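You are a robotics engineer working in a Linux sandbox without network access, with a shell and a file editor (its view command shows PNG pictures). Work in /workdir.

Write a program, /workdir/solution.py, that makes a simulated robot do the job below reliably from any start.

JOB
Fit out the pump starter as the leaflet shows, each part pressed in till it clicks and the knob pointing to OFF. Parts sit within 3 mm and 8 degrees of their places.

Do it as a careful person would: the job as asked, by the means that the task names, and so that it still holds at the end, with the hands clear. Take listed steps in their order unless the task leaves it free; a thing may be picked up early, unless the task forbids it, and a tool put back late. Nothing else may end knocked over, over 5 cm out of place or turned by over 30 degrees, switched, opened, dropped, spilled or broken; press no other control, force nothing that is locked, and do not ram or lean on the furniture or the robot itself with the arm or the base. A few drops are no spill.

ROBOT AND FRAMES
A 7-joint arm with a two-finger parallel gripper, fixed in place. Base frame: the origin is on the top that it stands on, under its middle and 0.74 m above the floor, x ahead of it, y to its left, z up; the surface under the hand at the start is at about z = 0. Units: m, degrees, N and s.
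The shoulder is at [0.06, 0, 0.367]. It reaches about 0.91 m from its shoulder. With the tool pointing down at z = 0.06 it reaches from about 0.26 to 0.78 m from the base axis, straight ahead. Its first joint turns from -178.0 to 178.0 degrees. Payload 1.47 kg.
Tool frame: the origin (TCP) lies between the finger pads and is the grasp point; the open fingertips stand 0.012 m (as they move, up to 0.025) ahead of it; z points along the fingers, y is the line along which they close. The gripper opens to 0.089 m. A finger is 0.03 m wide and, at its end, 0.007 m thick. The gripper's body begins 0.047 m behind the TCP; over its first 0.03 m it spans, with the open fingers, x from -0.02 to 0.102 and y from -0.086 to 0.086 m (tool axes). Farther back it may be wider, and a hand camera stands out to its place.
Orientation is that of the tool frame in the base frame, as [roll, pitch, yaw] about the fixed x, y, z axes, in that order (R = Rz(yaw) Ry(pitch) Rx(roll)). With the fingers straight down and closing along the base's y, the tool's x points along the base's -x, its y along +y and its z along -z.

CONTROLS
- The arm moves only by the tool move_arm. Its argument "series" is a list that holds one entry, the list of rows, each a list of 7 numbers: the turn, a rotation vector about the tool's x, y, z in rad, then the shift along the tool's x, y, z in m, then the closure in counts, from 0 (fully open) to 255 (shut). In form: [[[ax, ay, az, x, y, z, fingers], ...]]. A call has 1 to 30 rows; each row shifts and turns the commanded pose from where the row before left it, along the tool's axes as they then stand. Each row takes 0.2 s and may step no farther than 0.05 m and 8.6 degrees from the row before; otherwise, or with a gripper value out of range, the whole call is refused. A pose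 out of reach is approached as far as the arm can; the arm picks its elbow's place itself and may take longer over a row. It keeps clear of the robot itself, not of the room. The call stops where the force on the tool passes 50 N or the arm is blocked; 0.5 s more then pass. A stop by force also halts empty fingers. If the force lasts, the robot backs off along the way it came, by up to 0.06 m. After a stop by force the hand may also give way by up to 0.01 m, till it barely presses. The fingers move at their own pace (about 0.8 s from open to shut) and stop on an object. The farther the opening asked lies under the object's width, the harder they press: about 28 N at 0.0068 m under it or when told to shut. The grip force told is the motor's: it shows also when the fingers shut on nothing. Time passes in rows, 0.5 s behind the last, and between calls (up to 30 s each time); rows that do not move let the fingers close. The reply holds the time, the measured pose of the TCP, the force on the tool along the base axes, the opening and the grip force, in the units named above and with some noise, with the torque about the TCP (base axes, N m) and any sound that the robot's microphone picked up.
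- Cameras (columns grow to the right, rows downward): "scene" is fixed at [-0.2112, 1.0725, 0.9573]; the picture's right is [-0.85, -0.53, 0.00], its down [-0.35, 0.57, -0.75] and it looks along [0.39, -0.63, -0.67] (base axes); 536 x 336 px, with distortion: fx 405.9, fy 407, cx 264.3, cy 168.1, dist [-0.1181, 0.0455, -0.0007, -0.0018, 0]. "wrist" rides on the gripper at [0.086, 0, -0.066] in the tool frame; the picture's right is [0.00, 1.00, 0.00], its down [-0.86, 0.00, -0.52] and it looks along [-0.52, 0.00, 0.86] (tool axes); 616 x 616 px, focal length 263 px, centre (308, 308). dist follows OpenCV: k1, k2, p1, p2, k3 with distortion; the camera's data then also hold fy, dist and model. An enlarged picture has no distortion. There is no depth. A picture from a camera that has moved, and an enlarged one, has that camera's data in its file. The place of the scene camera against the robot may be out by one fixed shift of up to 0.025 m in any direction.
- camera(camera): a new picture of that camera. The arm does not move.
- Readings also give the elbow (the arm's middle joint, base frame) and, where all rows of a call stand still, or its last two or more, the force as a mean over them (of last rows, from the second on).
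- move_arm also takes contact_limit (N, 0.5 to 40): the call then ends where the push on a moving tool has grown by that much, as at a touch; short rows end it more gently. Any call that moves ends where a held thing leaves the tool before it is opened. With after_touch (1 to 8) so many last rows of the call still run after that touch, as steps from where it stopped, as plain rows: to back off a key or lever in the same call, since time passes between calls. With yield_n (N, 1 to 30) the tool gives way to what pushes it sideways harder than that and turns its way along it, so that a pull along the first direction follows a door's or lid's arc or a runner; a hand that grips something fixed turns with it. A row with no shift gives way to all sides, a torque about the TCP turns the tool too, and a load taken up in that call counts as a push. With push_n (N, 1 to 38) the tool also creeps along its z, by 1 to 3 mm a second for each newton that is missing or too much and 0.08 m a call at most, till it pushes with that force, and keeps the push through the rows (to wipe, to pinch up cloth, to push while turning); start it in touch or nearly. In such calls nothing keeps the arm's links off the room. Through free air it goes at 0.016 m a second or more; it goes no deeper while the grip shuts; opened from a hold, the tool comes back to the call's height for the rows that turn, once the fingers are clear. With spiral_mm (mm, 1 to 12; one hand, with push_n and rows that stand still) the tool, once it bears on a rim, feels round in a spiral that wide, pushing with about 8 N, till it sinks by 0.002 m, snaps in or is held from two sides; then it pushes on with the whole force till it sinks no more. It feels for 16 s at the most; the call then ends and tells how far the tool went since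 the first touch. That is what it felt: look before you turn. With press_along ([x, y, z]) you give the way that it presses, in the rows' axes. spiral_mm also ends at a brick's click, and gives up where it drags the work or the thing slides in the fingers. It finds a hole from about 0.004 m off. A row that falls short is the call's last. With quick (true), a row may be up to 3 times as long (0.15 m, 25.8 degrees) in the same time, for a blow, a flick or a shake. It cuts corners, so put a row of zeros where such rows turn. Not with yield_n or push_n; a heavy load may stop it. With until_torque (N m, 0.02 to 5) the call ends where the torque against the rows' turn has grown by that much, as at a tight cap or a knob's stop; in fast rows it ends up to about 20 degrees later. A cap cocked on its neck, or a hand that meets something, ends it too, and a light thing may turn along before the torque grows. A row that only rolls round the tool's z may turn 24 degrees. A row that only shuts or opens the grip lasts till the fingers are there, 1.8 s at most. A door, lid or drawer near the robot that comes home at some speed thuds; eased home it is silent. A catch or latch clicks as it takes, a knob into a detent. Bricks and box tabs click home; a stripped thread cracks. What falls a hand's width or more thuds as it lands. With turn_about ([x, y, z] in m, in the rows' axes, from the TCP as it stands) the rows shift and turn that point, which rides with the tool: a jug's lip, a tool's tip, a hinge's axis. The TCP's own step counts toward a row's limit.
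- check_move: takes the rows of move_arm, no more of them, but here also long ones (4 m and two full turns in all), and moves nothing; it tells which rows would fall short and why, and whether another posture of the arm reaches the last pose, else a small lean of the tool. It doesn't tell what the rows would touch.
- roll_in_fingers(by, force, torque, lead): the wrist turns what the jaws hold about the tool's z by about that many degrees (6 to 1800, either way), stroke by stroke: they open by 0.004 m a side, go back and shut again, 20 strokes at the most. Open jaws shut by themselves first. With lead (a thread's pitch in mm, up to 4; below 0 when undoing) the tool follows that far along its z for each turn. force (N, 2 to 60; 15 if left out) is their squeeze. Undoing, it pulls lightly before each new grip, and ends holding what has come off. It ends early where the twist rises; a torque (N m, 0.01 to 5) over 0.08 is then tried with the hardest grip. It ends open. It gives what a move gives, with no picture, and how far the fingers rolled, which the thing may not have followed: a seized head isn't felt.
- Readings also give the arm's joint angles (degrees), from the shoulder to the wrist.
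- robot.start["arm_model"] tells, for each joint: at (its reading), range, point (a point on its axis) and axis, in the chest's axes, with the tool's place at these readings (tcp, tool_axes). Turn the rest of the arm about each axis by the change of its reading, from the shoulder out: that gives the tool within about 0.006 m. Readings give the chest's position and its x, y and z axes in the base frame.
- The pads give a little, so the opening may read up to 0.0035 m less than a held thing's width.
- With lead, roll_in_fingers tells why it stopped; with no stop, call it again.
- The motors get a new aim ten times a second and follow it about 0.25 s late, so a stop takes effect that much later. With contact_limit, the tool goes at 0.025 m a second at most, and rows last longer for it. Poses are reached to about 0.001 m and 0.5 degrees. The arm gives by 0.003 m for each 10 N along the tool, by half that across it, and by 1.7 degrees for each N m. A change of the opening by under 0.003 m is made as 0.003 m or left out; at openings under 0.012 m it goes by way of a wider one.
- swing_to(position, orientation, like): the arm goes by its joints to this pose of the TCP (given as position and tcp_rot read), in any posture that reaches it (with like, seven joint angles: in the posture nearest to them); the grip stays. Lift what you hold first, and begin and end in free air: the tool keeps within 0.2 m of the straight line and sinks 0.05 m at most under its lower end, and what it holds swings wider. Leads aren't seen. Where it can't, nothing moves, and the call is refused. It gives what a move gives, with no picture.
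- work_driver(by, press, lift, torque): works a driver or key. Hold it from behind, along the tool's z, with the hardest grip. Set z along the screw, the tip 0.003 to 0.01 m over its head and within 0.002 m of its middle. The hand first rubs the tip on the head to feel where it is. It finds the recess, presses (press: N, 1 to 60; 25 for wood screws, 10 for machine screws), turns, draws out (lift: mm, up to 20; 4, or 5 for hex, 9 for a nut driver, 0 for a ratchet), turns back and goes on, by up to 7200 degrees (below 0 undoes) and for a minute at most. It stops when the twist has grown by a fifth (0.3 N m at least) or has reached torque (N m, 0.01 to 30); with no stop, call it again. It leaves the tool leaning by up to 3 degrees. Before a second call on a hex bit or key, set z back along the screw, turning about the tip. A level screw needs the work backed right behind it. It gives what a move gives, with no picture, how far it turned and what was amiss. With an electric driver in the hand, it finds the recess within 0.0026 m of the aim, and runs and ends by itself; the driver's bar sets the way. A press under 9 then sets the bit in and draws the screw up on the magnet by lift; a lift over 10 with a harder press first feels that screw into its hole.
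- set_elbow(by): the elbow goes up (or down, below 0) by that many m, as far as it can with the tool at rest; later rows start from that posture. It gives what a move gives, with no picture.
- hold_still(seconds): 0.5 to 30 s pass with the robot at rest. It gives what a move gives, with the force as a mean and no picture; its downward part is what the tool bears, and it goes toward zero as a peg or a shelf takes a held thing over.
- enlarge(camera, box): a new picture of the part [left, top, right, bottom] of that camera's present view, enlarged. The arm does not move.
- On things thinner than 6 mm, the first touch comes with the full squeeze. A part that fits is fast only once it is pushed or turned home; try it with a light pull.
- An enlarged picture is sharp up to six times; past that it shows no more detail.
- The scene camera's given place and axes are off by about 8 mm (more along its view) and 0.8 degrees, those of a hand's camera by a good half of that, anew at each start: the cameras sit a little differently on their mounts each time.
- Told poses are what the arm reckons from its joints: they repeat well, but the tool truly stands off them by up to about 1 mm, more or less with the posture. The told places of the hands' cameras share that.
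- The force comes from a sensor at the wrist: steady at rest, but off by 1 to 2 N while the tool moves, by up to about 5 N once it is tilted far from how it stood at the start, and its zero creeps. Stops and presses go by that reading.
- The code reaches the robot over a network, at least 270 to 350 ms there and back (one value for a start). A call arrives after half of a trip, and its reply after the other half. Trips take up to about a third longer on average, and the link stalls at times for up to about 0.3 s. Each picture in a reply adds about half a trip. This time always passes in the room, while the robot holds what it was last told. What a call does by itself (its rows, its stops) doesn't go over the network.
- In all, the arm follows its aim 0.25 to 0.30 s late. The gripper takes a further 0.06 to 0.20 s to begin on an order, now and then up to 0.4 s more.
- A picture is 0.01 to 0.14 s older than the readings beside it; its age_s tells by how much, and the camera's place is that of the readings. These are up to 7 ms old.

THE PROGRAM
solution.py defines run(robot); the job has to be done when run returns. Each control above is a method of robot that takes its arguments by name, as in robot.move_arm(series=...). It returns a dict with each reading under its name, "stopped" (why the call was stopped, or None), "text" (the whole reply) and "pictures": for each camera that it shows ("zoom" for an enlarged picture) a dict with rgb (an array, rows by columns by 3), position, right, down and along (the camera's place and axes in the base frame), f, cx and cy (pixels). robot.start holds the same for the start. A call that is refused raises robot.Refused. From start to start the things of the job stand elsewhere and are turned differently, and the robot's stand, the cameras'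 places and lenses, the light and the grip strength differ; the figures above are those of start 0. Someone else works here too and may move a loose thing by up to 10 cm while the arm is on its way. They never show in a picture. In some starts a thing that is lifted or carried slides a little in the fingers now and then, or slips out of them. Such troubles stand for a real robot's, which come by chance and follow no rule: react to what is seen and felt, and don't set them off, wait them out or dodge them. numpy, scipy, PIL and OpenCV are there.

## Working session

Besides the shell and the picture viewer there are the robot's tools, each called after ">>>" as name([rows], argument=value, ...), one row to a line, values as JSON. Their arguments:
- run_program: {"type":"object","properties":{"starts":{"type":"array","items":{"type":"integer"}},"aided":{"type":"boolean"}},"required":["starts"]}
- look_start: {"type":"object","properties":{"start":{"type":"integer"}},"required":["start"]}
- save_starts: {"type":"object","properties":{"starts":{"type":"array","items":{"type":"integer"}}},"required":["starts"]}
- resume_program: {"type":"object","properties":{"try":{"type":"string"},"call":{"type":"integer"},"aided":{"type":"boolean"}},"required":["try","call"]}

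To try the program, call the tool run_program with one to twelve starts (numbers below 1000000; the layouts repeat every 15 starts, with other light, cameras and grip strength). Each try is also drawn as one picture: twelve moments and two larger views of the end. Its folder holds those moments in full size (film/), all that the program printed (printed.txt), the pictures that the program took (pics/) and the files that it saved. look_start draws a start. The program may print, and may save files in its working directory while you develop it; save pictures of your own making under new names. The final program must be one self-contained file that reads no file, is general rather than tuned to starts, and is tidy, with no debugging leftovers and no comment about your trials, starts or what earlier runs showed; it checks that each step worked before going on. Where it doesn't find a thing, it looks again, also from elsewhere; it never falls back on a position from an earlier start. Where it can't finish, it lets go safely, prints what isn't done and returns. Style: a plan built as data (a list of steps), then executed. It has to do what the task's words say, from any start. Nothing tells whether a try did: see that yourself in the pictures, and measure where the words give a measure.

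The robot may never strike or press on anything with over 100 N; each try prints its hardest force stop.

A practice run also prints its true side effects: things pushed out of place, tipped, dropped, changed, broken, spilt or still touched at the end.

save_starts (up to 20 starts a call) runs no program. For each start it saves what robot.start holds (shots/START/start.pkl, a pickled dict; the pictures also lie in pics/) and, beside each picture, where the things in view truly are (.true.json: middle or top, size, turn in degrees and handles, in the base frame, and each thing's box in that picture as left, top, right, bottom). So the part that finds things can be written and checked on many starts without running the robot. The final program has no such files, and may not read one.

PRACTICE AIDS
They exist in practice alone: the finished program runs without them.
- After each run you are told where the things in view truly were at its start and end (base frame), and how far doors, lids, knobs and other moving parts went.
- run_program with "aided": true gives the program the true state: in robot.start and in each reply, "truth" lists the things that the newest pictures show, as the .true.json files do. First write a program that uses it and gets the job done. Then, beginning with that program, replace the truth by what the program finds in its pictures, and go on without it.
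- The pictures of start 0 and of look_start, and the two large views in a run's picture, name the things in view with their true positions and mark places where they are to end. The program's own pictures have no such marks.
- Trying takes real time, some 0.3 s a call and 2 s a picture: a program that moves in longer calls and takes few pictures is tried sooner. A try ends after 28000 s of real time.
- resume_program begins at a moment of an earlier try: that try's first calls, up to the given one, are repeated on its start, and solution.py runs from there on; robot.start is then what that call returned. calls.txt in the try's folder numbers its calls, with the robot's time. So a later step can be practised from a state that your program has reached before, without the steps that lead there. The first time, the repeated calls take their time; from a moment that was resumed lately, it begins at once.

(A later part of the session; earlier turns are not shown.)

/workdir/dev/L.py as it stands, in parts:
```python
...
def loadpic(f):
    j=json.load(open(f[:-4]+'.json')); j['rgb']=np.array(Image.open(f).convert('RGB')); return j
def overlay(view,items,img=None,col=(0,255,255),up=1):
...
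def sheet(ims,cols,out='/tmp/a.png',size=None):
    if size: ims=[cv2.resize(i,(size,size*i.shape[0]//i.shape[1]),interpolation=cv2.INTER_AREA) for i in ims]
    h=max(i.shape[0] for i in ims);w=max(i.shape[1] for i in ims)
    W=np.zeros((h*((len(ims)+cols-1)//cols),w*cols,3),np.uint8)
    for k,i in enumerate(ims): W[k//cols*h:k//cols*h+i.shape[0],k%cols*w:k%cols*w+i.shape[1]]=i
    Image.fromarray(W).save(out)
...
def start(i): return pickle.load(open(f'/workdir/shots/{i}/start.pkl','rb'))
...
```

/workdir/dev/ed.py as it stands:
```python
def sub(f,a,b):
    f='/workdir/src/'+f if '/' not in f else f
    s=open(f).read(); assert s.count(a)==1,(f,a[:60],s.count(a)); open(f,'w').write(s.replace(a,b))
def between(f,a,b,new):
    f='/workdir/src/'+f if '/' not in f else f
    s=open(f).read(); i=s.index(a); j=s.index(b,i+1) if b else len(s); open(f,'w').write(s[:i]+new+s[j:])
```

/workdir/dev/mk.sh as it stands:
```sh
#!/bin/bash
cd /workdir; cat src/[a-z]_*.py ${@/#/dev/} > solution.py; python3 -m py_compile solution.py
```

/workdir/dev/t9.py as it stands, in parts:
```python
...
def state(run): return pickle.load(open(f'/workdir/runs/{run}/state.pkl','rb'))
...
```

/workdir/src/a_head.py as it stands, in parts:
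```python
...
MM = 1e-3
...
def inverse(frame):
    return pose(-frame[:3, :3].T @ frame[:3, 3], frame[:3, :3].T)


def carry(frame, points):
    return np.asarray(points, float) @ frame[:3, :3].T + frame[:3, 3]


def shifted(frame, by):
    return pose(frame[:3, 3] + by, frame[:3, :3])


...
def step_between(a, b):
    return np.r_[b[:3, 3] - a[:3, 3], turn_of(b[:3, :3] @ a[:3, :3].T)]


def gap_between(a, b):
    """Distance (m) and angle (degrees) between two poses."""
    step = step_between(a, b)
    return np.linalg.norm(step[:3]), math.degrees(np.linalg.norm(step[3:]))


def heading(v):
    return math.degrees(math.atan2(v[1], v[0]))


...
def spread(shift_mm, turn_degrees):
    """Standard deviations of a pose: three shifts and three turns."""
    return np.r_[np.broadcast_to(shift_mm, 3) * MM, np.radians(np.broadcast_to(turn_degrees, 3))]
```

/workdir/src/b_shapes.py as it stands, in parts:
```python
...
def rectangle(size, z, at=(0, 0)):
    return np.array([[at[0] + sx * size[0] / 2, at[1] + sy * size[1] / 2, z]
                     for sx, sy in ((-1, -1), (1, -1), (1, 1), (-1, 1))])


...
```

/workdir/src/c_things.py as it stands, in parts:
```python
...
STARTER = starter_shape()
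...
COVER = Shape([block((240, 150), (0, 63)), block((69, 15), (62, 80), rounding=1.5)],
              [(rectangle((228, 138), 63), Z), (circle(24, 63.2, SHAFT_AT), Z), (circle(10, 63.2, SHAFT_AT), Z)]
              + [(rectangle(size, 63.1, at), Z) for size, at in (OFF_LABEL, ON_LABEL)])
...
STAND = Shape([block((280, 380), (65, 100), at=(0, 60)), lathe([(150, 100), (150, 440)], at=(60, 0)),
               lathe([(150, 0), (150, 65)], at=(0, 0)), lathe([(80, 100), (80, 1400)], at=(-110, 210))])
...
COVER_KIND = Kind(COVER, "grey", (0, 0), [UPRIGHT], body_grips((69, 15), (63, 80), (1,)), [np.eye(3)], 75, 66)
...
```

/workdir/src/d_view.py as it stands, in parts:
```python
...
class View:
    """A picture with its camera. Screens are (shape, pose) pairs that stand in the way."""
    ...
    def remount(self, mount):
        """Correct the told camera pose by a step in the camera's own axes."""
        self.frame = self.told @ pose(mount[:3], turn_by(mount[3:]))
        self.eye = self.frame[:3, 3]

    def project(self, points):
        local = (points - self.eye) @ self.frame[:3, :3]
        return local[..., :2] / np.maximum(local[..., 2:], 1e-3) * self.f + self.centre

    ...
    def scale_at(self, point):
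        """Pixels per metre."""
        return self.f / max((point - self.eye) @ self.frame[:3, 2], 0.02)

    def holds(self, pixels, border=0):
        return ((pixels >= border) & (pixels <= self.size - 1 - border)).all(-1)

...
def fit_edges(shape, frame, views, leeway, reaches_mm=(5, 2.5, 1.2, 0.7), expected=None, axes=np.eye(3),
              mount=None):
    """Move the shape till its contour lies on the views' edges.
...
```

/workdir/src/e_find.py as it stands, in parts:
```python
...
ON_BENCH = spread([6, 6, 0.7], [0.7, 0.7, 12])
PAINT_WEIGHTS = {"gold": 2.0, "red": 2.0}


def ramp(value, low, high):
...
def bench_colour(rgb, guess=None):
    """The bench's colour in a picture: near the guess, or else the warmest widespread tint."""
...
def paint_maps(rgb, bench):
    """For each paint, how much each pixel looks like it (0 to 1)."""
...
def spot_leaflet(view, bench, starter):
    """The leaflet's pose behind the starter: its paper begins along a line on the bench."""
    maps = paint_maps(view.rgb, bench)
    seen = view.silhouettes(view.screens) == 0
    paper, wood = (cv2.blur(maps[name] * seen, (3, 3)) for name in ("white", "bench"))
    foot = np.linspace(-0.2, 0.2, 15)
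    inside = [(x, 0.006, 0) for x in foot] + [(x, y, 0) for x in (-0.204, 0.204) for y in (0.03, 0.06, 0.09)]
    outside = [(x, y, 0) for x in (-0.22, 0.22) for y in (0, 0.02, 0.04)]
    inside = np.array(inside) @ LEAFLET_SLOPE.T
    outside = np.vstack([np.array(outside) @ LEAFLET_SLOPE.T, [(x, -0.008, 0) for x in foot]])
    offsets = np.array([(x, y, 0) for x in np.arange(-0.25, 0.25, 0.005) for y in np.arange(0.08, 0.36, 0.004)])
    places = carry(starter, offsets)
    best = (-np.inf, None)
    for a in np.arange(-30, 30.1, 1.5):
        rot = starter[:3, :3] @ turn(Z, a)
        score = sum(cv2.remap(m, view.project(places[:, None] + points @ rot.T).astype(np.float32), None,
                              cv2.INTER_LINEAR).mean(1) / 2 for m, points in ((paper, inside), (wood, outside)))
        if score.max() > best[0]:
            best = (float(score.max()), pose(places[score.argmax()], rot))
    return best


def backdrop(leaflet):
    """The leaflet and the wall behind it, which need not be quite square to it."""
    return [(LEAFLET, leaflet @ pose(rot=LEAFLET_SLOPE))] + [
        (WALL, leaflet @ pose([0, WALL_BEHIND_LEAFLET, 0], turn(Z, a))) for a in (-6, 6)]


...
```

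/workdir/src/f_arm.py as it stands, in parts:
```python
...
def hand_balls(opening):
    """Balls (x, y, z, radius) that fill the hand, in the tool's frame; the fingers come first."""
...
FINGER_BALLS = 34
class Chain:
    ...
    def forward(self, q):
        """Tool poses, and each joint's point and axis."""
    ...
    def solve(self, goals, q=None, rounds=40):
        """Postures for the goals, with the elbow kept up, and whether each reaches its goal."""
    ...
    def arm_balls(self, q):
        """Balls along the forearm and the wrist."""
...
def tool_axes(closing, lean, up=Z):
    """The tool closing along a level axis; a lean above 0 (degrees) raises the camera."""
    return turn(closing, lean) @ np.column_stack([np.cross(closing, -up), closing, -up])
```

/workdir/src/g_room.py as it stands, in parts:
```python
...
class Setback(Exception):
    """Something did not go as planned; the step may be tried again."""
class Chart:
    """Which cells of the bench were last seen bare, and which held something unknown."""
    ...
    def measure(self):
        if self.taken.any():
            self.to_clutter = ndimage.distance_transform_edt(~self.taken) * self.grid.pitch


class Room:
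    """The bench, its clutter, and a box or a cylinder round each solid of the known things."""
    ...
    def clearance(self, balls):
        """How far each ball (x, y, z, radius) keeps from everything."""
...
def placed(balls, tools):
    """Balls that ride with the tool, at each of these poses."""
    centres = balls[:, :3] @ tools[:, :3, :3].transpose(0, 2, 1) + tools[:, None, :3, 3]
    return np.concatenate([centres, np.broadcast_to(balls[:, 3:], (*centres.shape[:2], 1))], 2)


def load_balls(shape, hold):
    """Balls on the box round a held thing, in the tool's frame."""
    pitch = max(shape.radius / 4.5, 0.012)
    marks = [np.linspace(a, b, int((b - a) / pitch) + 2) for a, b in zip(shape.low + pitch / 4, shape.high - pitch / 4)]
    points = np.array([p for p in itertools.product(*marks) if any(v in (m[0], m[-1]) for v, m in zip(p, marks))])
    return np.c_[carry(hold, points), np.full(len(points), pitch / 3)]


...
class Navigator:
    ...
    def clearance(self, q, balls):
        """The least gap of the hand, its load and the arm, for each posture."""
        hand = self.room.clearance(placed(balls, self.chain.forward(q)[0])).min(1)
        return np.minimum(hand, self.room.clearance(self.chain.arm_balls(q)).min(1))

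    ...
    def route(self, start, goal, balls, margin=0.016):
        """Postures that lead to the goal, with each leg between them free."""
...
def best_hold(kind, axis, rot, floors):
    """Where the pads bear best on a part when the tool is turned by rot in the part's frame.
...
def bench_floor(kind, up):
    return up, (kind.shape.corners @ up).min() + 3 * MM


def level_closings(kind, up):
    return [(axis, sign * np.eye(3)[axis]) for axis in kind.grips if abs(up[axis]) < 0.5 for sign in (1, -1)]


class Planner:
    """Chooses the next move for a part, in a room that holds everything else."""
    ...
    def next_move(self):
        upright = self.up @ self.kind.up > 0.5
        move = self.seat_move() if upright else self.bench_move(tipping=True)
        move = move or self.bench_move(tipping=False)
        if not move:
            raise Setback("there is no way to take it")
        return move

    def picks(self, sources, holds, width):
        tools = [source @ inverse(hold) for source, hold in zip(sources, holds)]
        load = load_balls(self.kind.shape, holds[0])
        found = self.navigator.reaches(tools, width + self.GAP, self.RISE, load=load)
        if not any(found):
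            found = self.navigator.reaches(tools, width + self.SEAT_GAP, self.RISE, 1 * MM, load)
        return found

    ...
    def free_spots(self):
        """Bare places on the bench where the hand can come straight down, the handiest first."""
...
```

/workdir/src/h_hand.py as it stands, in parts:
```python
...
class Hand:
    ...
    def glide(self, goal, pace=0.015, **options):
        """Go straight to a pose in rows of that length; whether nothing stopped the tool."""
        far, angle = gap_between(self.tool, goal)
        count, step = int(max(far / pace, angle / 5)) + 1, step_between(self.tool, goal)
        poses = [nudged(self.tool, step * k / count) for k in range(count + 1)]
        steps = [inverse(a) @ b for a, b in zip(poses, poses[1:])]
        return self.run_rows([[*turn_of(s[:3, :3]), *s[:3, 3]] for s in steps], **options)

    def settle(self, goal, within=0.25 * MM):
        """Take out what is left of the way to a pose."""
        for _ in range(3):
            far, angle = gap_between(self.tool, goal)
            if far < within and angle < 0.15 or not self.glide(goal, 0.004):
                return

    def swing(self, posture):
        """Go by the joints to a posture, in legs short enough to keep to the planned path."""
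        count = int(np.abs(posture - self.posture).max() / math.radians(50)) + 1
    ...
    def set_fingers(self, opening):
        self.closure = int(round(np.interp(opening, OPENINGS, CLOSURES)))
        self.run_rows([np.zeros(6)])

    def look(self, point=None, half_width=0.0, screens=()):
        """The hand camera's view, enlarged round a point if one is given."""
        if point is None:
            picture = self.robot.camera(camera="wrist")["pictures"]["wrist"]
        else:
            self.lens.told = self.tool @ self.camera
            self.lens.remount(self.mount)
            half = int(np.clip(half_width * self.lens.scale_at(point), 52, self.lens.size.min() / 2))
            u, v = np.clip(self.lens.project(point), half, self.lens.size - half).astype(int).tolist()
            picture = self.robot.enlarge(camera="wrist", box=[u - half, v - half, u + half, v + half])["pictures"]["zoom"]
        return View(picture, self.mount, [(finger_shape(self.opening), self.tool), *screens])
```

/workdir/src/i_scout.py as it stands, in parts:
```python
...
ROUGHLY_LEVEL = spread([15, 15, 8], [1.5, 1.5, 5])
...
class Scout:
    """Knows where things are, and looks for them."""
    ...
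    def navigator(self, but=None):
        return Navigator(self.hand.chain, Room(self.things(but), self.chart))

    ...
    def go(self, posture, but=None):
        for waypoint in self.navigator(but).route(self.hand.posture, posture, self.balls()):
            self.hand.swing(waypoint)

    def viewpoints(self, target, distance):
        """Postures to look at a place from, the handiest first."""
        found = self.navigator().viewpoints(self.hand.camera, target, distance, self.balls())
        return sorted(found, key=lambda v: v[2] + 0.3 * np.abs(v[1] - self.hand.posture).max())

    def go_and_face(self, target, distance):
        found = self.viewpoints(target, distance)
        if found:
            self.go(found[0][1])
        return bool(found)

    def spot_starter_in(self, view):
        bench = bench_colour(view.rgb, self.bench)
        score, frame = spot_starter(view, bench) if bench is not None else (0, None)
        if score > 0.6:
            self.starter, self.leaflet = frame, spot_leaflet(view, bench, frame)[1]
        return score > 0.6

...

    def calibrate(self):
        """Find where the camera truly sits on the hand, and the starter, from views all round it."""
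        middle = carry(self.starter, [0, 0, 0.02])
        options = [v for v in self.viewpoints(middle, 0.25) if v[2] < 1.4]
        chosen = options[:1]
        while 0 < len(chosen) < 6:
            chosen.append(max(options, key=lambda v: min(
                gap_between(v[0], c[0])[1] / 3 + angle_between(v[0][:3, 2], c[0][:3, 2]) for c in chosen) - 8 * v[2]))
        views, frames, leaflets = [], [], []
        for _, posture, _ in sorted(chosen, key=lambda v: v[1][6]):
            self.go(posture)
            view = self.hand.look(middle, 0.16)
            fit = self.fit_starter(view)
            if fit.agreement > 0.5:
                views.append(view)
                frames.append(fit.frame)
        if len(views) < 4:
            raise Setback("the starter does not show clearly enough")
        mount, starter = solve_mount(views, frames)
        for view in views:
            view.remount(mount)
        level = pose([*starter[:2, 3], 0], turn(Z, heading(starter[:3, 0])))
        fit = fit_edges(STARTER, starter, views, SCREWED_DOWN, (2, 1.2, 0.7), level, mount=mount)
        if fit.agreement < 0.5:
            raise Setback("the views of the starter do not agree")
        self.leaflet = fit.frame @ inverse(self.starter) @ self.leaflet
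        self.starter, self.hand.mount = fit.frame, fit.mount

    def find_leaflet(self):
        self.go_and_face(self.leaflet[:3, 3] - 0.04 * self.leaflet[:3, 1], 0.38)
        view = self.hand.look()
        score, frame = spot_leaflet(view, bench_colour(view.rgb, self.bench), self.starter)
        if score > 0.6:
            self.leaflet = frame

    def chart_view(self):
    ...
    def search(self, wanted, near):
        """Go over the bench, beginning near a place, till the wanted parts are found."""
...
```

```bash
cd /workdir/dev && cat > t11.py <<'E'
from t9 import *
for run in sys.argv[1:]:
    st=state(run);fs=sorted(glob.glob(f'../runs/{run}/pics/*zoom.png'))[:6]
    views=[View(loadpic(f),st['mount']) for f in fs]
    print(run,st['mount']*[1e3,1e3,1e3,57.3,57.3,57.3])
    for v,f in zip(views,fs):
        a=fit_edges(STARTER,st['starter'],[v],spread(0.001,0.0001),(0.7,)).agreement
        F=fit_edges(STARTER,st['starter'],[v],ROUGHLY_LEVEL,(3,2,1,0.7))
        print(f[-12:],'%.2f -> %.2f'%(a,F.agreement),step_between(st['starter'],F.frame)*[1e3,1e3,1e3,57.3,57.3,57.3],'eye',v.eye-st['starter'][:3,3],'along',v.frame[:3,2])
    # later wide views of the base
    for f in sorted(glob.glob(f'../runs/{run}/pics/*wrist.png'))[1:7]:
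        v=View(loadpic(f),st['mount']);F=fit_edges(STARTER,st['starter'],[v],spread([5,5,.3],[.1,.1,2]),(5,3,2,1))
        print(f[-13:],'%.2f %.2f'%(F.agreement,F.seen),step_between(st['starter'],F.frame)*[1e3,1e3,1e3,57.3,57.3,57.3],'eye',v.eye-st['starter'][:3,3])
E
python3 t11.py 008_start0 008_start3; cat ../runs/008_start3/pics/002_wrist.json; sed -n 1,40p ../runs/008_start3/calls.txt | tr '\n' ';'
```

```text
008_start0 [-0.21 -0.12 -2.12  0.07 -0.54  0.18]
005_zoom.png 0.91 -> 0.92 [-0.01  0.06  0.08  0.1  -0.03 -0.01] eye [0.   0.   0.27] along [ 0.33 -0.13 -0.93]
007_zoom.png 0.80 -> 0.89 [ 0.53 -0.24  1.33 -0.1  -1.35  0.03] eye [ 0.02 -0.08  0.26] along [-0.   -0.02 -1.  ]
012_zoom.png 0.83 -> 0.83 [-0.01 -0.02  0.06  0.15 -0.14 -0.02] eye [0.02 0.11 0.25] along [-0.14 -0.71 -0.69]
016_zoom.png 0.94 -> 0.93 [-0.07  0.   -0.39  0.08  0.15 -0.02] eye [ 0.11 -0.    0.25] along [-0.72  0.01 -0.69]
021_zoom.png 0.89 -> 0.89 [-0.07 -0.02  0.2  -0.05  0.04  0.02] eye [-0.06  0.05  0.26] along [-0.01  0.02 -1.  ]
023_zoom.png 0.89 -> 0.83 [-0.18  0.04  0.04 -0.17  0.55 -0.06] eye [ 0.   -0.    0.27] along [ 0.07  0.35 -0.93]
002_wrist.png 0.83 0.98 [-0.54 -0.17  0.11 -0.    0.01 -0.09] eye [ 0.03 -0.03  0.38]
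026_wrist.png 0.75 1.00 [-0.03  0.3   0.02 -0.    0.    0.11] eye [0.17 0.05 0.38]
028_wrist.png 0.79 0.94 [-0.08 -0.58  0.14 -0.01 -0.   -0.07] eye [ 0.   -0.    0.36]
040_wrist.png 0.78 0.98 [ 0.45 -0.71  0.04 -0.01 -0.01 -0.03] eye [-0.1  -0.    0.36]
046_wrist.png 0.76 0.99 [ 0.19 -0.34  0.02 -0.01  0.01  0.1 ] eye [ 0.1  -0.    0.36]
048_wrist.png 0.92 0.23 [-0.22 -1.07 -0.01 -0.   -0.    0.01] eye [-0.1   0.25  0.36]
008_start3 [ 2.67 -0.21  2.17  0.18 -0.09  0.06]
013_zoom.png 0.80 -> 0.89 [-0.11 -0.56  0.5  -0.66  0.28 -0.01] eye [ 0.01 -0.09  0.25] along [ 0.   -0.02 -1.  ]
017_zoom.png 0.94 -> 0.95 [ 0.19 -0.16 -0.28  0.02  0.15  0.02] eye [-0.08 -0.03  0.25] along [-0.02 -0.   -1.  ]
020_zoom.png 0.90 -> 0.91 [ 0.12  0.33  0.44  0.38 -0.42  0.11] eye [-0.02  0.1   0.25] along [ 0.12 -0.71 -0.7 ]
024_zoom.png 0.86 -> 0.91 [ 0.11  0.3   0.38  0.08 -0.    0.1 ] eye [ 0.1  -0.    0.25] along [-0.72  0.   -0.7 ]
030_zoom.png 0.90 -> 0.91 [-0.19  0.    0.37  0.22 -0.19  0.04] eye [0.01 0.08 0.25] along [ 0.    0.01 -1.  ]
033_zoom.png 0.87 -> 0.86 [ 0.05 -0.02 -0.1  -0.19  0.06 -0.02] eye [-0.   -0.    0.27] along [ 0.34  0.12 -0.93]
003_wrist.png 0.82 0.91 [-0.15 -0.3   0.1  -0.    0.    0.09] eye [-0.02  0.02  0.38]
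035_wrist.png 0.74 0.59 [-1.37  1.37  0.02 -0.   -0.    0.22] eye [0.12 0.13 0.38]
038_wrist.png 0.77 0.95 [-0.09 -0.1   0.07 -0.    0.    0.02] eye [-0.    0.    0.36]
053_wrist.png 0.81 0.98 [ 1.08 -0.3   0.02  0.01  0.    0.07] eye [-0.07 -0.07  0.36]
058_wrist.png 0.80 0.98 [-0.87  0.87  0.02 -0.01  0.    0.16] eye [0.07 0.07 0.36]
062_wrist.png 0.76 1.00 [0.18 2.75 0.03 0.02 0.03 0.03] eye [ 0.24 -0.11  0.36]
1 3.0 s swing_to;2 4.7 s swing_to;3 5.0 s camera;4 8.8 s swing_to;5 10.8 s swing_to;6 12.8 s swing_to;7 14.9 s swing_to;8 17.0 s swing_to;9 18.9 s swing_to;10 19.2 s enlarge;11 21.4 s swing_to;12 23.2 s swing_to;13 23.5 s enlarge;14 25.6 s swing_to;15 27.3 s swing_to;16 27.7 s enlarge;17 30.0 s swing_to;18 31.9 s swing_to;19 32.2 s enlarge;20 34.5 s swing_to;21 36.3 s swing_to;22 38.1 s swing_to;23 39.9 s swing_to;24 40.2 s enlarge;25 42.5 s swing_to;26 42.8 s enlarge;27 44.8 s swing_to;28 45.2 s camera;29 48.2 s swing_to;30 48.5 s camera;31 49.4 s enlarge;32 50.1 s enlarge;33 50.7 s enlarge;34 51.4 s enlarge;35 52.0 s enlarge;36 52.7 s enlarge;37 53.4 s enlarge;38 54.0 s enlarge;39 54.5 s enlarge;40 55.2 s enlarge;cat: ../runs/008_start3/pics/002_wrist.json: No such file or directory
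```

```bash
cd /workdir/dev && cat > t12.py <<'E'
from t9 import *
ims=[]
for run,f in (('008_start0','026'),('008_start3','035')):
    st=state(run);v=View(loadpic(f'../runs/{run}/pics/{f}_wrist.png'),st['mount'])
    b=bench_colour(v.rgb,st['bench']);sc,F=spot_leaflet(v,b,st['starter']);print(sc,(inverse(st['starter'])@F)[:3,3],heading((inverse(st['starter'])@F)[:3,0]))
    m=paint_maps(v.rgb,b)
    ims+=[overlay(v,[backdrop(F)[0],(STAND,np.eye(4))]),(np.dstack([m['white'],m['bench'],m['grey']])*255).astype(np.uint8)]
sheet(ims,4,size=420)
E
python3 t12.py
```

```text
0.7530390024185181 [-0.11  0.2   0.  ] -8.999999999999975
0.9584487676620483 [ 0.   0.2 -0. ] -1.5000000000000215
```

View /tmp/a.png

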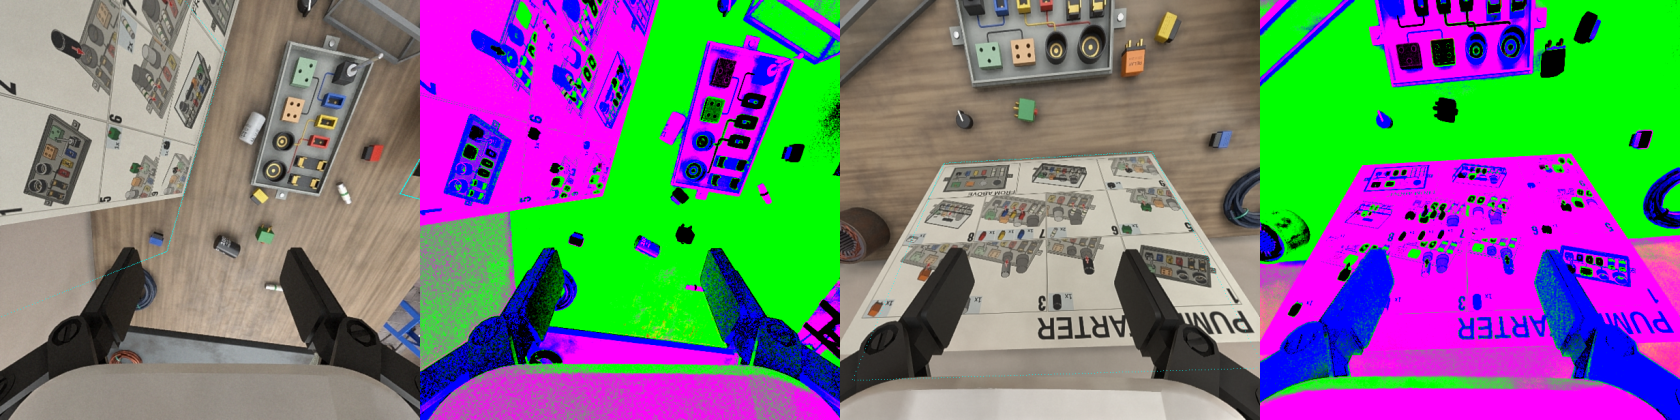

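```bash
cd /workdir/dev && python3 - <<'E'
from ed import *
sub('e_find.py','''    paper, wood = (cv2.blur(maps[name] * seen, (3, 3)) for name in ("white", "bench"))
''','''    paper, wood = (cv2.blur(np.where(seen, maps[name], np.float32(UNSEEN)), (3, 3)) for name in ("white", "bench"))
''')
sub('e_find.py','''                              cv2.INTER_LINEAR).mean(1) / 2 for m, points in ((paper, inside), (wood, outside)))
''','''                              cv2.INTER_LINEAR, borderValue=UNSEEN).mean(1) / 2
                    for m, points in ((paper, inside), (wood, outside)))
''')
sub('e_find.py','''PAINT_WEIGHTS = {"gold": 2.0, "red": 2.0}
''','''PAINT_WEIGHTS = {"gold": 2.0, "red": 2.0}
UNSEEN = 0.7  # what a point that is out of view counts for
''')
between('i_scout.py','    def calibrate(self):','        views, frames, leaflets','''    def calibration_postures(self, count):
        """Postures whose views of the starter tell most about the camera's place on the hand."""
        corners = carry(self.starter, rectangle((0.24, 0.15), 0))
        aims = carry(self.starter, [(0, 0, 0), (-0.16, 0, 0), (0.16, 0, 0), (0, -0.14, 0), (0, 0.1, 0)])
        options = []
        for tool, posture, cost in itertools.chain(*[self.viewpoints(aim, 0.26) for aim in aims]):
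            lens = self.hand.lens_at(tool)
            pixels = lens.project(corners)
            if cost < 1.2 and lens.holds(pixels, 5).all() and pixels[:, 1].max() < 0.63 * lens.size[1]:
                slopes = np.zeros((6, 9))
                slopes[:3, :3] = slopes[3:, 3:6] = lens.frame[:3, :3]
                slopes[:3, 3:6] = np.cross(lens.frame[:3, :3].T, self.starter[:3, 3] - lens.eye).T
                slopes[[0, 1, 5], [6, 7, 8]] = 1
                slopes /= spread(0.4, [0.5, 0.5, 0.1])[:, None]
                options.append((posture, cost, slopes.T @ slopes))
        known, chosen = np.diag(1 / np.r_[spread(6, 0.6), 0.02, 0.02, 0.1] ** 2), []
        while options and len(chosen) < count:
            best = options.pop(int(np.argmax([np.linalg.slogdet(known + gain)[1] - 0.5 * cost - 0.1 * abs(q[6])
                                              for q, cost, gain in options])))
            known = known + best[2]
            chosen.append(best[0])
        return sorted(chosen, key=lambda q: q[6] * -np.sign(self.hand.posture[6]))

    def calibrate(self):
        """Find where the camera truly sits on the hand, and the starter, from views all round it."""
''')
sub('i_scout.py','''        views, frames, leaflets = [], [], []
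        for _, posture, _ in sorted(chosen, key=lambda v: v[1][6]):
            self.go(posture)
            view = self.hand.look(middle, 0.16)
''','''        views, frames = [], []
        for posture in self.calibration_postures(8):
            self.go(posture)
            view = self.hand.look(self.starter[:3, 3], 0.17)
''')
sub('i_scout.py','''        self.go_and_face(self.leaflet[:3, 3] - 0.04 * self.leaflet[:3, 1], 0.38)
        view = self.hand.look()
        score, frame = spot_leaflet(view, bench_colour(view.rgb, self.bench), self.starter)
        if score > 0.6:
            self.leaflet = frame
''','''        for _ in range(3):
            self.go_and_face(self.leaflet[:3, 3] - 0.05 * self.leaflet[:3, 1], 0.38)
            view, before = self.hand.look(), self.leaflet
            score, self.leaflet = spot_leaflet(view, bench_colour(view.rgb, self.bench), self.starter)
            if score > 0.85 and gap_between(before, self.leaflet)[0] < 0.05:
                return
''')
sub('h_hand.py','''            self.lens.told = self.tool @ self.camera
            self.lens.remount(self.mount)
            half = int(np.clip(half_width * self.lens.scale_at(point), 52, self.lens.size.min() / 2))
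            u, v = np.clip(self.lens.project(point), half, self.lens.size - half).astype(int).tolist()
            picture = self.robot.enlarge(camera="wrist", box=[u - half, v - half, u + half, v + half])["pictures"]["zoom"]
''','''            lens = self.lens_at(self.tool)
            half = int(np.clip(half_width * lens.scale_at(point), 52, lens.size.min() / 2))
            u, v = np.clip(lens.project(point), half, lens.size - half).astype(int).tolist()
            box = [u - half, v - half, u + half, v + half]
            picture = self.robot.enlarge(camera="wrist", box=box)["pictures"]["zoom"]
''')
sub('h_hand.py','''    def look(self, point''','''    def lens_at(self, tool):
        """A view for working out what the hand camera would see with the tool there."""
        self.lens.told = tool @ self.camera
        self.lens.remount(self.mount)
        return self.lens

    def look(self, point''')
E
cat > t13.py <<'E'
from L import *
class R: pass
for i in (0,3,9):
    r=R();r.start=start(i);s=Scout(r);v=View(r.start['pictures']['scene']);s.spot_starter_in(v);t0=time.time()
    print((inverse(s.starter)@s.leaflet)[:2,3])
    for q in s.calibration_postures(8):
        T=s.hand.chain.forward(q[None])[0][0];print(np.degrees(q).round(),carry(inverse(s.starter),(T@s.hand.camera)[:3,3]),T[:3,2])
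    print(time.time()-t0)
E
python3 t13.py; ./mk.sh e5.py
```

```text
[-0.04  0.21]
[  12.   -2.   -0.  146.   11.   43. -137.] [-0.   -0.    0.26] [-0.13  0.11 -0.98]
[  35.   12.    0.  127.   11.   47. -133.] [-0.16  0.    0.26] [-0.16  0.06 -0.98]
[  8.  -3.  -0. 148.  18.  33. -87.] [0.   0.1  0.26] [ 0.03  0.17 -0.98]
[ 48.  13.  -0. 123.  -3.  59. -10.] [-0.25  0.06  0.24] [-0.13 -0.22 -0.97]
[ -7.  -8.  -0. 148.   4.  55.  10.] [0.2  0.1  0.24] [-0.24  0.09 -0.97]
[ 43.  12.   0. 124.   7.  58.  19.] [-0.19  0.1   0.24] [-0.24 -0.09 -0.97]
[ 34.   3.  -0. 140. -16.  38. 107.] [0.   0.1  0.26] [ 0.09 -0.15 -0.98]
[ 34.   9.  -0. 132. -13.  44. 123.] [0.   0.1  0.26] [ 0.03 -0.17 -0.98]
0.2248067855834961
[-0.    0.21]
[-52.  21.  -0. 114.  -7.  54. 152.] [ 0.   -0.14  0.26] [-0.16  0.06 -0.98]
[-24. -12.   0. 156. -10.  44. 144.] [-0.16  0.    0.26] [-0.16 -0.06 -0.98]
[-27.   3.  -0. 141. -16.  38. 106.] [ 0.   -0.    0.26] [-0.09 -0.15 -0.98]
[-30.  15.   0. 119.   3.  60.   9.] [0.11 0.11 0.24] [-0.2   0.17 -0.97]
[-42.  42.  -0.  77.  -0.  76.  -2.] [0.27 0.01 0.24] [-0.2   0.17 -0.97]
[-53.  23.   1. 114.  14.  41. -82.] [ 0.16 -0.    0.26] [ 0.16  0.06 -0.98]
[-41.   2.   0. 142.  17.  35. -95.] [0.   0.1  0.26] [ 0.13  0.11 -0.98]
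[ -55.    9.    0.  132.   13.   44. -125.] [ 0.   -0.    0.26] [ 0.09  0.15 -0.98]
0.23121261596679688
[0.03 0.22]
[  -6.   39.    1.   85.    6.   64. -149.] [0.   0.1  0.26] [-0.13  0.11 -0.98]
[  -9.   34.    1.   94.    9.   59. -133.] [0.   0.1  0.26] [-0.09  0.15 -0.98]
[-24.  22.   1. 116.  11.  35. -52.] [0.16 0.   0.26] [ 0.16  0.06 -0.98]
[ 16.  -4.   0. 145. -18.  47. -51.] [-0.22  0.09  0.24] [-0.04 -0.25 -0.97]
[  5.   8.  -0. 137.  -9.  26.  33.] [0.   0.1  0.26] [ 0.16 -0.06 -0.98]
[  9.  12.  -1. 131. -14.  31.  60.] [0.   0.1  0.26] [ 0.13 -0.11 -0.98]
[-32.   0.   0. 141.  23.  41.  71.] [ 0.03 -0.25  0.24] [ 0.13  0.22 -0.97]
[  3.   4.  -0. 141. -17.  32.  77.] [-0.    0.    0.26] [ 0.09 -0.15 -0.98]
0.23778581619262695
```

```bash
cd /workdir && cat > src/j_job.py <<'E'
# ---------------------------------------------------------------------------------------------
# The job
# ---------------------------------------------------------------------------------------------

IN_FINGERS = spread([1.5, 0.3, 1.5], [0.4, 3, 0.4])  # along the tool's axes
SLIGHTLY = spread([1, 1, 0.5], [0.15, 0.15, 0.3])


def raised(frame, by):
    return shifted(frame, by * Z)


class Fitter(Scout):
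    """Takes the parts to their seats."""

    def __init__(self, robot):
        super().__init__(robot)
        self.held = self.hold = None

    def things(self, but=None):
        return [t for t in super().things(but) if self.held is None or t[1] is not self.held.frame]

    def confirm(self, part, expected):
        """The part's pose from the present view, if it rests about where it is expected."""
        shape = part.kind.shape
        view = self.hand.look(carry(expected, shape.middle), shape.radius + 0.02,
                              [t for t in self.things(part) if t[0] is not COVER])
        fit = fit_edges(shape, expected, [view], ON_BENCH, (4, 2, 1, 0.6))
        return fit.frame if fit.agreement > 0.6 and fit.seen > 0.3 else None

    def check_hold(self):
        """See how the part sits in the fingers now; gives the view."""
        hand, shape = self.hand, self.held.kind.shape
        expected = hand.tool @ self.hold
        view = hand.look(carry(expected, shape.middle), shape.radius + 0.02)
        fit = fit_edges(shape, expected, [view], IN_FINGERS, (2.5, 1.2, 0.6), axes=hand.tool[:3, :3])
        self.hold = inverse(hand.tool) @ fit.frame
        return fit

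    def take(self, part, move):
        hand = self.hand
        hand.set_fingers(move.pick.opening)
        self.go(move.pick.posture)
        source = self.confirm(part, move.source)
        if source is None:
            part.frame = None
            raise Setback("it is not where it was")
        part.frame = source
        grasp = source @ inverse(move.hold)
        hover = shifted(grasp, move.pick.hover[:3, 3] - move.pick.tool[:3, 3])
        hand.glide(hover)
        if not hand.glide(grasp, 0.005, contact_limit=8):
            hand.glide(hover)
            raise Setback("the fingers met something")
        hand.settle(grasp, 0.5 * MM)
        source = self.confirm(part, source)
        if source is None:
            hand.glide(hover)
            raise Setback("it is not between the fingers")
        hand.set_fingers(0)
        if abs(hand.opening - move.width + 1.5 * MM) > 3.5 * MM:
            hand.set_fingers(move.pick.opening)
            hand.glide(hover)
            raise Setback("the fingers did not close on it")
        self.held, self.hold = part, inverse(hand.tool) @ source
        self.hold[1, 3] = move.hold[1, 3]
        self.check_hold()
        self.load = load_balls(part.kind.shape, self.hold)
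        hand.glide(hover, 0.01)

    def let_go(self, opening):
        self.held.frame = self.hand.tool @ self.hold
        self.held, self.load = None, np.zeros((0, 4))
        self.hand.set_fingers(opening)

    def put_down(self, part, move):
        hand = self.hand
        self.go(move.place.posture)
        self.check_hold()
        down = move.target @ inverse(self.hold)
        hand.glide(raised(down, 0.03))
        hand.glide(raised(down, 0.004), 0.005, contact_limit=8)
        hand.glide(raised(down, -0.002), 0.5 * MM, contact_limit=3)
        self.let_go(move.place.opening)
        part.frame = move.target
        hand.glide(move.place.hover, 0.01)

    def local_starter(self):
        """The starter's pose as the camera sees it from here."""
        hand = self.hand
        screens = [(p.kind.shape, p.frame) for p in self.parts if p.fitted and p.kind is not COVER_KIND]
        view = hand.look(hand.tool[:3, 3] * [1, 1, 0], 0.11, [*screens, (self.held.kind.shape, hand.tool @ self.hold)])
        fit = fit_edges(STARTER, self.starter, [view], SLIGHTLY, (1.5, 0.8, 0.5))
        return fit

    def insert(self, part, move):
        hand, kind = self.hand, part.kind
        self.go(move.place.posture)
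        self.check_hold()
        home = self.starter @ part.seat @ inverse(self.hold)
        hand.glide(raised(home, (kind.travel + 4) * MM), 0.006)
        hand.settle(raised(home, (kind.travel + 4) * MM))
        self.check_hold()
        seat = self.local_starter().frame @ part.seat
        home = seat @ inverse(self.hold)
        hand.settle(raised(home, (kind.travel + 2) * MM))
        self.push_home(part, home)
        self.let_go(move.place.opening)
        hand.glide(move.place.hover, 0.01)
        part.fitted = True

    def fit(self, part):
        for _ in range(10):
            try:
                if part.frame is None:
                    self.search([part], self.hand.tool[:3, 3] * [1, 1, 0])
                move = Planner(self.navigator(part), self.hand.posture, part, self.starter @ part.seat).next_move()
                self.take(part, move)
                if move.to_seat:
                    return self.insert(part, move)
                self.put_down(part, move)
            except Setback as trouble:
                print(f"{part.name}: {trouble}")


E
cat > dev/t14.py <<'E'
from t9 import *
class R: pass
def fitter(run):
    st=state(run);r=R();r.start=start(int(run.split('start')[1])%15);s=Fitter(r)
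    s.starter,s.leaflet,s.bench=st['starter'],st['leaflet'],st['bench'];s.chart.bare,s.chart.taken=st['bare'],st['taken'];s.chart.measure()
    for p,F in zip(s.parts,st['frames']): p.frame=F
    s.hand.posture=st['posture'];return s
def lean(T): return '%.0f'%math.degrees(math.asin(np.clip(T[2,0],-1,1)))
if __name__=='__main__':
  for run in sys.argv[1:]:
    s=fitter(run);print(run)
    for p in s.parts:
        if p.frame is None: continue
        out=[];t0=time.time()
        for k in range(4):
            try:
                m=Planner(s.navigator(p),s.hand.posture,p,s.starter@p.seat).next_move()
                r1=s.navigator().route(s.hand.posture,m.pick.posture,hand_balls(m.pick.opening))
                r2=s.navigator(p).route(m.pick.posture,m.place.posture,np.vstack([hand_balls(m.width),load_balls(p.kind.shape,m.hold)]))
            except Setback as e: out.append('FAIL '+str(e));break
            out.append(f"{lean(m.pick.tool)}>{lean(m.place.tool)} w{m.width*1e3:.0f} c{m.cost:.1f} r{len(r1)}{len(r2)} d{np.linalg.norm((m.target-m.source)[:2,3]):.2f}")
            p.frame=m.target;s.hand.posture=m.place.posture
            if m.to_seat: p.fitted=True;break
        print('  ',p.name[:10].ljust(10),' | '.join(out),'t%.1f'%(time.time()-t0))
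E
cd dev && python3 t14.py 008_start3 008_start0
```

```text
008_start3
   start capa -30>-30 w36 c2.0 r11 d0.07 | -30>-30 w36 c1.2 r11 d0.07 | -30>-30 w36 c1.1 r11 d0.07 | -15>-15 w36 c1.2 r11 d0.07 t6.2
   run capaci FAIL there is no way to take it t1.5
   relay      -31>60 w29 c1.8 r23 d0.31 | 0>-0 w22 c0.5 r33 d0.21 t1.3
   overload t 50>-40 w32 c2.1 r36 d0.02 | 0>-0 w26 c0.5 r11 d0.11 t1.6
   first fuse FAIL there is no way to take it t1.3
   second fus -0>0 w14 c1.7 r31 d0.14 t0.2
   blue link  -30>-30 w30 c2.2 r21 d0.10 | -30>-30 w30 c1.5 r11 d0.07 | -15>-15 w30 c1.3 r11 d0.07 | -15>-15 w30 c1.2 r11 d0.07 t7.4
   yellow lin -25>65 w30 c3.3 r12 d0.29 | 0>-0 w14 c0.8 r31 d0.12 t0.9
   red link p FAIL there is no way to take it t1.4
   cover      12>12 w15 c1.1 r22 d0.30 t0.4
   knob       0>-0 w26 c0.8 r22 d0.17 t0.3
008_start0
   start capa -25>65 w36 c1.0 r13 d0.03 | 0>-0 w36 c0.7 r41 d0.20 t1.3
   run capaci -40>50 w28 c2.6 r31 d0.19 | 0>0 w28 c1.0 r32 d0.18 t1.6
   relay      -21>70 w29 c3.5 r24 d0.03 | 0>-0 w22 c1.8 r43 d0.41 t1.5
   overload t -30>60 w32 c1.4 r22 d0.09 | -12>-12 w26 c1.3 r32 d0.38 t1.8
   first fuse 0>0 w14 c2.0 r22 d0.29 t0.3
   second fus 12>12 w14 c2.5 r11 d0.11 t0.4
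   yellow lin FAIL there is no way to take it t1.3
   red link p FAIL there is no way to take it t1.3
   cover      FAIL there is no way to take it t0.7
   knob       45>45 w26 c3.7 r31 d0.13 | -25>-25 w26 c1.0 r11 d0.25 t1.2
```

```bash
cd /workdir/dev && cat > t15.py <<'E'
from t14 import *
def why(nav,tool,opening,slack=2*MM):
    hand=hand_balls(opening);q,ok=nav.chain.solve([tool]);c=nav.room.clearance(placed(hand,tool[None]))[0]
    who=''
    k=np.argmin(c-np.where(np.arange(len(hand))<FINGER_BALLS,slack,6*MM))
    b=placed(hand[k:k+1],tool[None])
    for sh,F in nav.room.things:
        if abs(Room([(sh,F)],Chart()).clearance(b)[0,0]-c[k])<1e-6 and abs(b[0,0,2]-b[0,0,3]-c[k])>1e-6: who=[n for n,v in globals().items() if v is sh] or 'part'
    return f"ik {ok[0]} {np.degrees(q[0]).round()} ball {k} gap {c[k]*1e3:.1f} {who or 'bench/clutter'} z{b[0,0,2]*1e3:.0f} arm {nav.room.clearance(nav.chain.arm_balls(q)).min()*1e3:.0f}"
if __name__=='__main__':
  s=fitter(sys.argv[1]);p=s.parts[int(sys.argv[2])];P=Planner(s.navigator(p),s.hand.posture,p,s.starter@p.seat);kind=p.kind
  print('spots',[(a.round(2).tolist(),round(c,1)) for a,c in P.free_spots()][:4])
  for axis,closing in level_closings(kind,P.up):
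    for l in (-45,-30,0,30,60):
        hold,cover=best_hold(kind,axis,tool_axes(closing,l,P.up),[bench_floor(kind,P.up)])
        print(closing,l,'%.2f'%cover,bool(P.picks([p.frame],[hold],kind.grips[axis][0])[0]),why(P.navigator,p.frame@inverse(hold),kind.grips[axis][0]+0.008))
E
python3 t15.py 008_start3 1; python3 t15.py 008_start3 4;  python3 t15.py 008_start0 9
```

```text
spots [([0.16, -0.24], np.float64(0.3)), ([0.1, -0.26], np.float64(0.5)), ([0.16, -0.31], np.float64(0.5)), ([0.1, -0.32], np.float64(0.6))]
[1. 0. 0.] -45 0.32 False ik True [-41.  31.  -2. 142. -25.  50.  -5.] ball 51 gap -9.7 ['STARTER'] z18 arm 91
[1. 0. 0.] -30 0.37 False ik True [-48.  21.  -3. 155. -31.  32.  -6.] ball 51 gap 1.6 bench/clutter z47 arm 57
[1. 0. 0.] 0 0.54 False ik False [-65.  10.   0. 163.  -1.  -9. -49.] ball 0 gap 2.4 bench/clutter z6 arm 21
[1. 0. 0.] 30 0.37 False ik False [ -64.   17.  -18.  163.  117.   38. -168.] ball 36 gap -11.8 ['STAND'] z91 arm 26
[1. 0. 0.] 60 0.38 False ik False [-152.   42.   22.  160.   72.   39. -168.] ball 54 gap -31.1 ['STAND'] z111 arm -7
[-1. -0. -0.] -45 0.32 False ik False [-107.   26.    2.  163.  100.   45.  -16.] ball 44 gap -17.1 ['STAND'] z100 arm 37
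[-1. -0. -0.] -30 0.37 False ik False [-83.  17.   1. 163. 119.  32.  -8.] ball 39 gap -11.8 ['STAND'] z91 arm 26
[-1. -0. -0.] 0 0.54 False ik False [-64.  10.   0. 163.  -1.  -9. 131.] ball 9 gap 2.4 bench/clutter z6 arm 21
[-1. -0. -0.] 30 0.37 False ik False [-38.  22. -11. 155. -25.  31. 168.] ball 1 gap 3.9 bench/clutter z7 arm 55
[-1. -0. -0.] 60 0.38 False ik False [-27.  44. -11. 128. -15.  65. 168.] ball 49 gap -14.3 bench/clutter z46 arm 67
[0. 0. 1.] -45 0.65 False ik True [-82.  32.   2. 142.  21.  51.   5.] ball 51 gap -5.2 bench/clutter z16 arm 91
[0. 0. 1.] -30 0.69 True ik True [-77.  22.   3. 154.  26.  33.   5.] ball 9 gap 4.7 bench/clutter z8 arm 60
[0. 0. 1.] 0 0.94 False ik False [-64.  12.   0. 163.  -1. -10.  41.] ball 1 gap 3.7 bench/clutter z7 arm 22
[0. 0. 1.] 30 0.69 False ik False [-119. -100.  124.  163.  -50.  -67.  168.] ball 44 gap -17.4 ['STAND'] z114 arm 9
[0. 0. 1.] 60 0.70 False ik False [-20.  41.  11. 162. -97.  68. 168.] ball 42 gap -19.3 ['STAND'] z61 arm 19
[-0. -0. -1.] -45 0.65 False ik False [ -23.   25.   -2.  163. -113.   48.   19.] ball 43 gap -23.2 ['STAND'] z98 arm 37
[-0. -0. -1.] -30 0.69 False ik False [-116. -108.  125.  163.  -51.  -74.   -4.] ball 43 gap -17.4 ['STAND'] z114 arm 3
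[-0. -0. -1.] 0 0.94 False ik False [ -65.   12.    0.  163.   -1.  -10. -139.] ball 8 gap 3.7 bench/clutter z7 arm 22
[-0. -0. -1.] 30 0.69 False ik False [ -89.   23.   12.  155.   18.   31. -168.] ball 0 gap 4.7 bench/clutter z8 arm 58
[-0. -0. -1.] 60 0.70 False ik False [ -97.   44.   12.  128.   11.   66. -168.] ball 0 gap 4.5 bench/clutter z8 arm 93
spots [([0.32, -0.03], np.float64(0.6)), ([0.18, -0.27], np.float64(0.9)), ([0.1, -0.26], np.float64(0.9)), ([0.13, -0.32], np.float64(1.0))]
[1. 0. 0.] -45 0.08 False ik False [102.  25.  -2. 163. -78.  40.  20.] ball 43 gap -32.0 ['STAND'] z99 arm -17
[1. 0. 0.] -30 0.09 False ik False [149.  87. 168. 163. 168. -18. -25.] ball 40 gap -23.0 ['STAND'] z91 arm -5
[1. 0. 0.] 0 0.48 False ik False [  40. -109.   -1.  163.   -1.  107. -122.] ball 51 gap -21.0 ['STAND'] z94 arm 16
[1. 0. 0.] 30 0.09 False ik False [  -6.   18.   23.  163.   27.   22. -168.] ball 0 gap 3.2 bench/clutter z7 arm 26
[1. 0. 0.] 60 0.07 False ik False [ -12.   41.   14.  140.   10.   58. -168.] ball 0 gap 3.7 bench/clutter z7 arm 15
[-1. -0. -0.] -45 0.08 False ik True [  9.  27.   3. 154.  27.  43.   1.] ball 51 gap -9.2 part z18 arm 66
[-1. -0. -0.] -30 0.09 False ik False [ 22.  17.   2. 163.  44.  27.  -4.] ball 9 gap 3.2 bench/clutter z7 arm 27
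[-1. -0. -0.] 0 0.48 False ik False [  40. -109.   -4.  163.   -3.  107.   58.] ball 42 gap -4.5 ['STAND'] z96 arm 16
[-1. -0. -0.] 30 0.09 False ik False [150.  84. 168. 163. 168. -15. 152.] ball 40 gap -23.0 ['STAND'] z91 arm -3
[-1. -0. -0.] 60 0.07 False ik False [161.  44. -26. 163. -17.  32. 168.] ball 54 gap -41.8 ['STAND'] z110 arm -38
[0. 0. 1.] -45 0.36 False ik True [ 58.  28.  -2. 153. -16.  44.  -0.] ball 36 gap -16.0 ['STAND'] z77 arm 27
[0. 0. 1.] -30 0.39 False ik False [ 52.  18.  -2. 163. -26.  26.   3.] ball 36 gap -16.0 ['STAND'] z89 arm 28
[0. 0. 1.] 0 0.71 False ik False [  40. -109.   -3.  163.   -2.  107.  -32.] ball 40 gap -23.0 ['STAND'] z93 arm 16
[0. 0. 1.] 30 0.39 False ik False [-130.   70. -168.  163. -168.   19. -116.] ball 55 gap -45.4 ['STAND'] z207 arm 14
[0. 0. 1.] 60 0.41 False ik False [-108.   50.   22.  163.    9.   16. -168.] ball 54 gap -44.2 ['STAND'] z110 arm 2
[-0. -0. -1.] -45 0.36 False ik False [ -81.  111. -168.  163. -168.  -53.   43.] ball 54 gap -50.8 ['STAND'] z146 arm 11
[-0. -0. -1.] -30 0.39 False ik False [ -41.  111. -168.  163. -168.  -88.   64.] ball 55 gap -45.4 ['STAND'] z207 arm 15
[-0. -0. -1.] 0 0.71 False ik False [  40. -109.   -2.  163.   -2.  107.  148.] ball 42 gap -23.0 ['STAND'] z93 arm 16
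[-0. -0. -1.] 30 0.39 False ik False [ 75.  19. -19. 163.  -8.  24. 168.] ball 39 gap -16.0 ['STAND'] z89 arm 28
[-0. -0. -1.] 60 0.41 False ik False [ 77.  42. -14. 139.  -1.  60. 168.] ball 39 gap -11.8 ['STAND'] z61 arm -12
spots [([0.31, -0.08], np.float64(0.4)), ([0.28, -0.15], np.float64(0.4)), ([0.37, -0.08], np.float64(0.5)), ([0.34, -0.15], np.float64(0.5))]
[0. 1. 0.] -45 0.02 False ik False [ 17.   6.  -0. 163. -52.  51. -11.] ball 51 gap 12.6 ['STARTER'] z87 arm 19
[0. 1. 0.] -30 0.34 False ik False [ -5.  -5.  -0. 163. -63.  34. -21.] ball 51 gap 37.2 ['STARTER'] z100 arm 20
[0. 1. 0.] 0 0.40 False ik False [ -25. -109.   -0.  163.   -0.   93. -101.] ball 8 gap 55.1 bench/clutter z59 arm 4
[0. 1. 0.] 30 0.34 False ik False [ -46.    3.    0.  163.   45.   37. -164.] ball 40 gap 54.9 ['STAND'] z145 arm 18
[0. 1. 0.] 60 0.00 False ik False [ -75.   27.   13.  150.   37.   59. -168.] ball 43 gap 41.9 ['STAND'] z129 arm 77
[-0. -1. -0.] -45 0.02 True ik True [-61.  12.   1. 154.  36.  56.  12.] ball 38 gap 55.4 ['STAND'] z132 arm 49
[-0. -1. -0.] -30 0.34 False ik False [-46.   3.   0. 163.  45.  37.  16.] ball 42 gap 54.9 ['STAND'] z145 arm 19
[-0. -1. -0.] 0 0.40 False ik False [ -27. -109.    0.  163.    0.   93.   77.] ball 1 gap 55.1 bench/clutter z59 arm -4
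[-0. -1. -0.] 30 0.34 False ik False [ -5.  -5.  -0. 163. -63.  34. 159.] ball 1 gap 57.1 bench/clutter z61 arm 20
[-0. -1. -0.] 60 0.00 False ik False [ 35.  25. -17. 159. -55.  53. 168.] ball 54 gap 41.6 ['STARTER'] z162 arm 48
```

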